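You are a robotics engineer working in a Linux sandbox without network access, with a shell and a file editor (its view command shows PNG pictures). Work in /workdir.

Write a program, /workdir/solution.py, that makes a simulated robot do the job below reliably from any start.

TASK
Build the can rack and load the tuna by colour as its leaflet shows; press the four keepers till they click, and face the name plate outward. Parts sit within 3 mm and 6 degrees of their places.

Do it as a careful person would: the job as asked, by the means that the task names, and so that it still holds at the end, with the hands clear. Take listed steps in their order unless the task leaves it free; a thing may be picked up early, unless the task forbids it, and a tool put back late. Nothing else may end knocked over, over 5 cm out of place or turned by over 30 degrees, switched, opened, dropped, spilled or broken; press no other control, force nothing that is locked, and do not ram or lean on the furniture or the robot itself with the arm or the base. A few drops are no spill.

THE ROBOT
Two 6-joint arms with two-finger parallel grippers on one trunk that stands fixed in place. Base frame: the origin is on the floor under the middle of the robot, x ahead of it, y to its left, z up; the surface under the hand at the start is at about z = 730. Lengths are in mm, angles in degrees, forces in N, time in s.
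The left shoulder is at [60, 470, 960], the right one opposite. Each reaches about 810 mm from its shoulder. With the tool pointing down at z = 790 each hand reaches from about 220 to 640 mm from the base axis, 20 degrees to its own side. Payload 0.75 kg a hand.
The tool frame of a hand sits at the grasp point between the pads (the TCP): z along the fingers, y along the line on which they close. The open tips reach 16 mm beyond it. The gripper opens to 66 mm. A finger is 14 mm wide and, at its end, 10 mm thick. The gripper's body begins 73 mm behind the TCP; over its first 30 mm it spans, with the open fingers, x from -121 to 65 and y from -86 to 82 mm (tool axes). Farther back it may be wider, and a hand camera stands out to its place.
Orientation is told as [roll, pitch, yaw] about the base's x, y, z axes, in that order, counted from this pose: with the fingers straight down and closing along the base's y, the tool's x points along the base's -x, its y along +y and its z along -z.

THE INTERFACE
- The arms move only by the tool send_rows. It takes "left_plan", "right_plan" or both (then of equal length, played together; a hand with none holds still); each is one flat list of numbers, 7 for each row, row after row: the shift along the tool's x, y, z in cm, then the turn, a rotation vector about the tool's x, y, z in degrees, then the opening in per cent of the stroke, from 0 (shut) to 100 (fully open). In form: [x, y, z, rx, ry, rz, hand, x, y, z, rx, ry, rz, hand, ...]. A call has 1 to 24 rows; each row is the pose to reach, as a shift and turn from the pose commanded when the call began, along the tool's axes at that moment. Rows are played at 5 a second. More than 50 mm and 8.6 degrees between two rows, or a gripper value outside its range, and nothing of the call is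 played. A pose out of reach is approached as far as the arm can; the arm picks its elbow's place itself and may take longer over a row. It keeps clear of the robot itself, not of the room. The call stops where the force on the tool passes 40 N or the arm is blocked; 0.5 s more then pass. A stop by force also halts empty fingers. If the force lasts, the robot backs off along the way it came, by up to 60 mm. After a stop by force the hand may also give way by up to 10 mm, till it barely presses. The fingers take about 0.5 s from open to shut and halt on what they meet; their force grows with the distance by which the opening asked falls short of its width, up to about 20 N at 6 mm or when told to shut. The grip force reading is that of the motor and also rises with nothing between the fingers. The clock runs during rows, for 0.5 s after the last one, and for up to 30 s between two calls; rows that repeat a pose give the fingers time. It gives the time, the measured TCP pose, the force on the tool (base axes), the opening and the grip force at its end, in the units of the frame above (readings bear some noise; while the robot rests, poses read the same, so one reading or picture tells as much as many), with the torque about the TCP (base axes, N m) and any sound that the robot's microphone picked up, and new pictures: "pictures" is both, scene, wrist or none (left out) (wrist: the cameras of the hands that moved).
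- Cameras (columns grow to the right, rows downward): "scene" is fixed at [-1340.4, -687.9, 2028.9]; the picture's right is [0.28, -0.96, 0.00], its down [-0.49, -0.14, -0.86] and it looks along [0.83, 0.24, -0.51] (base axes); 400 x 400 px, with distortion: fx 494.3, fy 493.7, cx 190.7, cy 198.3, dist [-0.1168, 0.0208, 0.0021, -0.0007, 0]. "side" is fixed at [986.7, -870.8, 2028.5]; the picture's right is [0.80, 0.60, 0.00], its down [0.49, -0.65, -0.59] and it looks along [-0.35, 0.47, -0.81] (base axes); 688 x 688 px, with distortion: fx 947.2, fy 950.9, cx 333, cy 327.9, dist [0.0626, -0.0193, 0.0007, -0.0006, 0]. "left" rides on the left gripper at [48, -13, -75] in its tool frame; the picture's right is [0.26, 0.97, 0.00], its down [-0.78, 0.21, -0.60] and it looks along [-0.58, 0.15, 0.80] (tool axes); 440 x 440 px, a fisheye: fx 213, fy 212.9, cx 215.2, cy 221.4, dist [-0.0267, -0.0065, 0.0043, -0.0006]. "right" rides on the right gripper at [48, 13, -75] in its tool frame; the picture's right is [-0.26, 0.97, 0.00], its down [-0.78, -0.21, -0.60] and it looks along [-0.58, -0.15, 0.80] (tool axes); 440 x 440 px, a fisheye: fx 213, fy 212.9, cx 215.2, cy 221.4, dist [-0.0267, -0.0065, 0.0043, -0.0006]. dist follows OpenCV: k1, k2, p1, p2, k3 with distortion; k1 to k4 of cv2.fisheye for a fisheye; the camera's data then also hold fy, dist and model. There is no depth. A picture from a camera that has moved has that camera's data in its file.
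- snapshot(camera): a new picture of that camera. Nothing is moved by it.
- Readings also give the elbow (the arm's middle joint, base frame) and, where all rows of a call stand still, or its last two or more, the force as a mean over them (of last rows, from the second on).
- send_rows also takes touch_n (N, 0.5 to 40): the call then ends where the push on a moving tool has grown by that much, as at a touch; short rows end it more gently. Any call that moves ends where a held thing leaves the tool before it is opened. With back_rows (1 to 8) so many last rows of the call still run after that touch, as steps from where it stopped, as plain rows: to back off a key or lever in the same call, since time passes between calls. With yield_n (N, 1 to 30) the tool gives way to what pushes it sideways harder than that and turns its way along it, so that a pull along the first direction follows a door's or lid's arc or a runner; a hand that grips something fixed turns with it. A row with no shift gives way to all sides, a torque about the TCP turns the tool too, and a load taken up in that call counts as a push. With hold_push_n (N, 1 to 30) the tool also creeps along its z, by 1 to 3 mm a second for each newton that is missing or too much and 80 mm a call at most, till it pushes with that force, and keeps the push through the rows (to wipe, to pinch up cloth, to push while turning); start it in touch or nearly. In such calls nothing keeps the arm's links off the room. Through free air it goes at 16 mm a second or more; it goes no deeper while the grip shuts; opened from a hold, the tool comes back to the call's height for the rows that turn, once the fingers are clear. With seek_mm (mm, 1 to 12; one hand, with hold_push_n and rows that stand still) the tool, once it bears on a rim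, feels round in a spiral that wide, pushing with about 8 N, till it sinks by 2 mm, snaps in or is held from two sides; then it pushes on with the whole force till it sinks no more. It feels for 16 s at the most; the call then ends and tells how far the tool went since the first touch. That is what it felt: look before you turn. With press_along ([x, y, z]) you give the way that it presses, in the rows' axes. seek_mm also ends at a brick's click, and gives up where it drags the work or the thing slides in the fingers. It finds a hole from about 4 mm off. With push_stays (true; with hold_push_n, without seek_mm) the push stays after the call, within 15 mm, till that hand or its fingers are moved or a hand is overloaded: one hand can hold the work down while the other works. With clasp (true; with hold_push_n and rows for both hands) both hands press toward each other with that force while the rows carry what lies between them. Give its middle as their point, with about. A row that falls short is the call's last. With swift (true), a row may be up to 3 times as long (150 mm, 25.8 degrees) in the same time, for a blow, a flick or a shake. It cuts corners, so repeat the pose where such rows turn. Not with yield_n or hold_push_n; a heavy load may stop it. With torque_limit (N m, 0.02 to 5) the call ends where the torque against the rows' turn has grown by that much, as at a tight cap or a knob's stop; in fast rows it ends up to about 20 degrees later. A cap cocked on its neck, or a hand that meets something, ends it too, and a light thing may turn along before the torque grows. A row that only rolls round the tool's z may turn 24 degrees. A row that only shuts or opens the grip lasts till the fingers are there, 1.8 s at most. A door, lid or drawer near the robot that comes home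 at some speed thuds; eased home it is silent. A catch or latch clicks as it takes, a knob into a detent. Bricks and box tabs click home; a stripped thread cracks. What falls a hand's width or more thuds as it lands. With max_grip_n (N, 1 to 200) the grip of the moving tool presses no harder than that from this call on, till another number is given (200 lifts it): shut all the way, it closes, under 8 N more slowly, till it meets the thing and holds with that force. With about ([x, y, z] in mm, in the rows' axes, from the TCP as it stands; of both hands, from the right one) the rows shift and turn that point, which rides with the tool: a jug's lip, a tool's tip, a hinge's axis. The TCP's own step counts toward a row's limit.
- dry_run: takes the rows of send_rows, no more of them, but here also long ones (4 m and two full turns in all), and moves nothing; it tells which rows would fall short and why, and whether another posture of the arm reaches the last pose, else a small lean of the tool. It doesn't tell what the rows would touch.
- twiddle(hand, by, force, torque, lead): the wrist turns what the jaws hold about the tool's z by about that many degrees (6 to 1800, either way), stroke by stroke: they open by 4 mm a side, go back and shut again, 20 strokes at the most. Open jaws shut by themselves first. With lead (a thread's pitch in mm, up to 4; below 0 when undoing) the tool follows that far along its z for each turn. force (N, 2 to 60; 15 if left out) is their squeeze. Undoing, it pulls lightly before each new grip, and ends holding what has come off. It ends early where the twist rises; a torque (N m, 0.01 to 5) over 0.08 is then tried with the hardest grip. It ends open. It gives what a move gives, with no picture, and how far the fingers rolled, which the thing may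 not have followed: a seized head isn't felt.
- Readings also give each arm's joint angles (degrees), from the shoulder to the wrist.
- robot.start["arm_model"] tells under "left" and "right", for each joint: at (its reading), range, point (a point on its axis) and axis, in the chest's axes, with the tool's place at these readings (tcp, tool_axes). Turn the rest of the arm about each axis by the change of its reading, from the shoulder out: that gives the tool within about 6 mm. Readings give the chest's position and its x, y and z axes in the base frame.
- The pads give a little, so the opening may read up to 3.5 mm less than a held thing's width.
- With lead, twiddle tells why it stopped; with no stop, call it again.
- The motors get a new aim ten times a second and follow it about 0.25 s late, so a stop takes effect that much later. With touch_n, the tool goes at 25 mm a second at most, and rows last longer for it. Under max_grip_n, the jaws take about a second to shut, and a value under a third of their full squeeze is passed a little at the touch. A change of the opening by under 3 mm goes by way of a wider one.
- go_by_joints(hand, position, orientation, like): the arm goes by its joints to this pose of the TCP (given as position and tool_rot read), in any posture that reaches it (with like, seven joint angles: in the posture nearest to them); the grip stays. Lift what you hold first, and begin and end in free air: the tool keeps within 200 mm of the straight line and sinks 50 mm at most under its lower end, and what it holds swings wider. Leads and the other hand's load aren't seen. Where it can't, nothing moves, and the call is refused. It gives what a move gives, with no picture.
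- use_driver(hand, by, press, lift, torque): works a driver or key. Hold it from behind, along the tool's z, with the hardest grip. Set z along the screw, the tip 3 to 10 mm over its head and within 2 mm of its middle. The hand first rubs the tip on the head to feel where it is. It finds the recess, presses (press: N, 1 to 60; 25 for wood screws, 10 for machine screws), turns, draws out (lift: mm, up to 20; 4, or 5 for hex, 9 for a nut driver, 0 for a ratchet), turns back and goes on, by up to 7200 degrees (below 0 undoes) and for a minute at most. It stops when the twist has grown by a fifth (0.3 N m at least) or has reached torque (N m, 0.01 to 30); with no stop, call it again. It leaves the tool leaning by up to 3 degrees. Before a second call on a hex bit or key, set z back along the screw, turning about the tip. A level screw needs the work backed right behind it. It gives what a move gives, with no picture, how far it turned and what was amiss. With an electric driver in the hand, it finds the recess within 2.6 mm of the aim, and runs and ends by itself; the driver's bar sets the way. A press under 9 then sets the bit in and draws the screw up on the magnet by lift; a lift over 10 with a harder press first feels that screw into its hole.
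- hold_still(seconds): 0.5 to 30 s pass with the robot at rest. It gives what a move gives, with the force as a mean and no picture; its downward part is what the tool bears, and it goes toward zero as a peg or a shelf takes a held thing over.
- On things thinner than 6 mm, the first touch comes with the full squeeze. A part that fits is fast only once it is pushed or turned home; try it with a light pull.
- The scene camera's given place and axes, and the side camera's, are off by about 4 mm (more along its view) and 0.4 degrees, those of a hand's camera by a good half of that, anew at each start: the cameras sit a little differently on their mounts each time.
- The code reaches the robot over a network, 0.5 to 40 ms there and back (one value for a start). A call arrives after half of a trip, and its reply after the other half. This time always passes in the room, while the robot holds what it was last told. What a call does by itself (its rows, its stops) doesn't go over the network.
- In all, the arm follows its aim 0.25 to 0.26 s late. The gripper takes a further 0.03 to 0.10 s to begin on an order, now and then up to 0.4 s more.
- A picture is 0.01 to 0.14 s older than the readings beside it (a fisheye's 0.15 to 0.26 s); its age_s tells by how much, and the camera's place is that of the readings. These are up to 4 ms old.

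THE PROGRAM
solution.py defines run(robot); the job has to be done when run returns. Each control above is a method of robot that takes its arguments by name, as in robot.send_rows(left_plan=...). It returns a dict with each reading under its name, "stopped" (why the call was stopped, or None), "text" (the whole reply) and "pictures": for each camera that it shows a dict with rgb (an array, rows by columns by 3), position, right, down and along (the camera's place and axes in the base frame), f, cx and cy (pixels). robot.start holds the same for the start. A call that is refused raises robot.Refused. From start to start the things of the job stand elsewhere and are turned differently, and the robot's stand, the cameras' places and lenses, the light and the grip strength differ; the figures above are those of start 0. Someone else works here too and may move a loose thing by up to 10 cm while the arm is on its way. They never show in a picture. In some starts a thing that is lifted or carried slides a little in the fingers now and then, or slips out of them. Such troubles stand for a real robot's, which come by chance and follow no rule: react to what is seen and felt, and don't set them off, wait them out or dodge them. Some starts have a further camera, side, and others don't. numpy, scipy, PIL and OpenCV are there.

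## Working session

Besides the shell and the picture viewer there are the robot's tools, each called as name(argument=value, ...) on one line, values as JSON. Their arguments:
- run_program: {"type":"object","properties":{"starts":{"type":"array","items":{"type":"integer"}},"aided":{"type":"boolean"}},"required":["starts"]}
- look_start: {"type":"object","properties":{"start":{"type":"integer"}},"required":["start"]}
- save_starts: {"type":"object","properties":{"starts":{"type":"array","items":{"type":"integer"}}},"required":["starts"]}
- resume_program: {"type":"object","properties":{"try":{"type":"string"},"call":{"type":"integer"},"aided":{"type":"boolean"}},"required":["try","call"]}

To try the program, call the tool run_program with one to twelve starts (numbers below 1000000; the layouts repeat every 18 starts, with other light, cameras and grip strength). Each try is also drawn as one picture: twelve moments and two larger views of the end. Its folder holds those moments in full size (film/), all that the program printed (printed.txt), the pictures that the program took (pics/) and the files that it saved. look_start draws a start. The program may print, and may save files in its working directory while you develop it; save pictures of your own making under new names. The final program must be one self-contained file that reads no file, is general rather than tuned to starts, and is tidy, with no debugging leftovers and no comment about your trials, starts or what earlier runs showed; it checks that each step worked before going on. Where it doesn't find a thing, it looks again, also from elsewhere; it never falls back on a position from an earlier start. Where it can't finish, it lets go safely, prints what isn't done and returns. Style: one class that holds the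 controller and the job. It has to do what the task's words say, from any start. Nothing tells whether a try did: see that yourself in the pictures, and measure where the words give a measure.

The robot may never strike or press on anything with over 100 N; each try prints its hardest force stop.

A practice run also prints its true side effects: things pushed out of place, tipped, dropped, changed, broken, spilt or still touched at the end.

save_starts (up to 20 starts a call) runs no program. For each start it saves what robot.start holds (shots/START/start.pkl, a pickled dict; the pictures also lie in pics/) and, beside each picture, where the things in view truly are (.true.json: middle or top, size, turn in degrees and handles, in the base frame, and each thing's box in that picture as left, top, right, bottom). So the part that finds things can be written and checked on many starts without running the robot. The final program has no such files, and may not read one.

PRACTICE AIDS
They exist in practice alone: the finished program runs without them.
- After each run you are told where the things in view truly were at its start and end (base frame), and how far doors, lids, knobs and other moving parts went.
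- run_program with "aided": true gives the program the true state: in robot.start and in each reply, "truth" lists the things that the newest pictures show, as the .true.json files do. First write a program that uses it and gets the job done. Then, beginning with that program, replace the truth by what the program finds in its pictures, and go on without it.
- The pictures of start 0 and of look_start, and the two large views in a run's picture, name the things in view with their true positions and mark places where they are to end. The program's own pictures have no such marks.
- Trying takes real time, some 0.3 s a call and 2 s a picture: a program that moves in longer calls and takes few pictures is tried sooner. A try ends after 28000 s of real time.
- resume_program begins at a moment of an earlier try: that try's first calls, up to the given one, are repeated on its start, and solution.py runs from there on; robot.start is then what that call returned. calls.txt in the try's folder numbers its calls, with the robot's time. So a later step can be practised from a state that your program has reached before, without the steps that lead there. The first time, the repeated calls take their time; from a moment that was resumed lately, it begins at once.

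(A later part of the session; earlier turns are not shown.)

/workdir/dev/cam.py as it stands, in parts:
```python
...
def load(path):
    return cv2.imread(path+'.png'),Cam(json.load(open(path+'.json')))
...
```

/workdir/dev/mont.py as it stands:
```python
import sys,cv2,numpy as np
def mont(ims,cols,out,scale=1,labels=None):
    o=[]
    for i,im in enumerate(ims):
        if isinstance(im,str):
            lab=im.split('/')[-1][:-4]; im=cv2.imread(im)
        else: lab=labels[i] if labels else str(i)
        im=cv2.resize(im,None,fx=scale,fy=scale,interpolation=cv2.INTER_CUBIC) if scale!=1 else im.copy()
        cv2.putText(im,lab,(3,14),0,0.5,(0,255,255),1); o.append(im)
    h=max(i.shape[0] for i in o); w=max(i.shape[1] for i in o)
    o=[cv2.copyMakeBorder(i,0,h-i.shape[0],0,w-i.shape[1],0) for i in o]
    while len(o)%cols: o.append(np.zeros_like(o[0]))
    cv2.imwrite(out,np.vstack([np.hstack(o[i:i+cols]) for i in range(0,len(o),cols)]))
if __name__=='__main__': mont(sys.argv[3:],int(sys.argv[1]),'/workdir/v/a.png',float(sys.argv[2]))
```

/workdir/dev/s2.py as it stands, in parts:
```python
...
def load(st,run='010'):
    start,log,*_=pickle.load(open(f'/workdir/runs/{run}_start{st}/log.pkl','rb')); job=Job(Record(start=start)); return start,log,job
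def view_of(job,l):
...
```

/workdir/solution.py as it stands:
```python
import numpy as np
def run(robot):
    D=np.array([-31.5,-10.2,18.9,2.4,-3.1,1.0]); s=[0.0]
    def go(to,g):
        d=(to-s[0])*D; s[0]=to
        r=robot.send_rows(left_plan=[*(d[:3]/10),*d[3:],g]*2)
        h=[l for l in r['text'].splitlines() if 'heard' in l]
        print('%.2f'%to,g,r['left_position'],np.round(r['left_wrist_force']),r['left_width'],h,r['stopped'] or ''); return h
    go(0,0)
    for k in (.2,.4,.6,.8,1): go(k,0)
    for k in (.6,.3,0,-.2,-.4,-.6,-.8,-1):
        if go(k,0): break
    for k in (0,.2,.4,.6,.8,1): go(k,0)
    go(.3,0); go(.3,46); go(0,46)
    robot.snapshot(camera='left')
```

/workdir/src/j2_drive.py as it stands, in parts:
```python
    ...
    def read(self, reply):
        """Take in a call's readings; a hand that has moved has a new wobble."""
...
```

resume_program(try="012_start5", call=282, aided=true)

```text
start 5: the program ran to its end; ended at 688 s after 20 calls; force stops 0; side effects: none; picture: runs/013_start5/film.png
truly, at the start (base frame, mm): bamboo plinth middle [536.0, -55.0, 752.0], turned -90.0 degrees; stepped side middle [564.0, 227.0, 789.0], turned 180.0 degrees; stepped side middle [616.0, 227.0, 789.0], turned 180.0 degrees; collared rod middle [358.0, 227.0, 759.0], turned -90.0 degrees; collared rod middle [398.0, 227.0, 759.0], turned -90.0 degrees; collared rod middle [438.0, 227.0, 759.0], turned -90.0 degrees; collared rod middle [478.0, 227.0, 759.0], turned -90.0 degrees; small tuna can middle [374.0, -368.0, 778.0], turned 180.0 degrees; small tuna can middle [484.0, -306.0, 778.0], turned 180.0 degrees; small tuna can middle [374.0, -244.0, 778.0], turned 180.0 degrees; small tuna can middle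 [374.0, -430.0, 778.0], turned 180.0 degrees; small tuna can middle [484.0, -368.0, 778.0], turned 180.0 degrees; small tuna can middle [374.0, -306.0, 778.0], turned 180.0 degrees; small tuna can middle [484.0, -244.0, 778.0], turned 180.0 degrees; small tuna can middle [484.0, -430.0, 778.0], turned 180.0 degrees; name plate middle [375.0, -55.0, 764.0], turned -90.0 degrees
truly, at the end (base frame, mm): bamboo plinth middle [536.0, -55.0, 752.0], turned -90.0 degrees; stepped side middle [539.0, -167.0, 794.0], turned -90.0 degrees; stepped side middle [539.0, 57.0, 793.0], turned -90.0 degrees; collared rod middle [554.0, -54.0, 830.0], turned 90.0 degrees; collared rod middle [525.0, -54.0, 785.0], turned -90.0 degrees; collared rod middle [477.0, -55.0, 785.0], turned -90.0 degrees; collared rod middle [602.0, -55.0, 830.0], turned -90.0 degrees; small tuna can middle [374.0, -368.0, 778.0], turned 180.0 degrees; small tuna can middle [484.0, -306.0, 778.0], turned 180.0 degrees; small tuna can middle [374.0, -244.0, 778.0], turned 180.0 degrees; small tuna can middle [374.0, -430.0, 778.0], turned 180.0 degrees; small tuna can middle [484.0, -368.0, 778.0], turned 180.0 degrees; small tuna can middle [374.0, -306.0, 778.0], turned 180.0 degrees; small tuna can middle [484.0, -244.0, 778.0], turned 180.0 degrees; small tuna can middle [484.0, -430.0, 778.0], turned 180.0 degrees; name plate middle [375.0, -55.0, 764.0], turned -90.0 degrees
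0.00 0 [507.4, 84.2, 794.6] [ 6. -4. -1.] 17.4 [] 
0.20 0 [507.4, 84.3, 794.7] [2. 0. 0.] 17.4 [] 
0.40 0 [507.5, 84.4, 794.7] [ 1. -0.  2.] 17.4 [] 
0.60 0 [507.5, 84.5, 794.8] [2. 1. 3.] 17.4 [] 
0.80 0 [507.5, 84.6, 794.8] [1. 1. 8.] 17.4 [] 
1.00 0 [507.6, 84.6, 794.8] [ 2. -2. 12.] 17.4 [] 
0.60 0 [507.5, 84.4, 794.7] [-2.  1.  6.] 17.4 [] 
0.30 0 [507.4, 84.3, 794.6] [ 3. -2.  1.] 17.4 [] 
0.00 0 [507.3, 84.1, 794.5] [ 3. -3. -0.] 17.4 [] 
-0.20 0 [507.8, 83.5, 797.2] [ 2. -4. -3.] 17.4 ['heard: pop'] 
0.00 0 [507.8, 83.7, 797.1] [ 4. -5. -2.] 17.4 [] 
0.20 0 [507.2, 84.0, 796.7] [ 1. -0.  0.] 17.4 [] 
0.40 0 [506.8, 84.2, 796.3] [ 2. -0.  3.] 17.4 [] 
0.60 0 [506.8, 84.7, 795.5] [1. 1. 6.] 17.4 [] 
0.80 0 [507.3, 84.4, 794.6] [-1.  2. 11.] 17.4 ['heard: snap'] 
1.00 0 [507.4, 84.5, 794.6] [-1.  3. 16.] 17.4 [] 
0.30 0 [507.1, 83.9, 794.4] [-1.  3.  5.] 17.4 [] 
0.30 46 [507.0, 83.0, 794.1] [ 2. -2.  1.] 30.6 [] 
0.00 46 [507.7, 83.0, 794.5] [ 3. -3. -2.] 30.6 []
```

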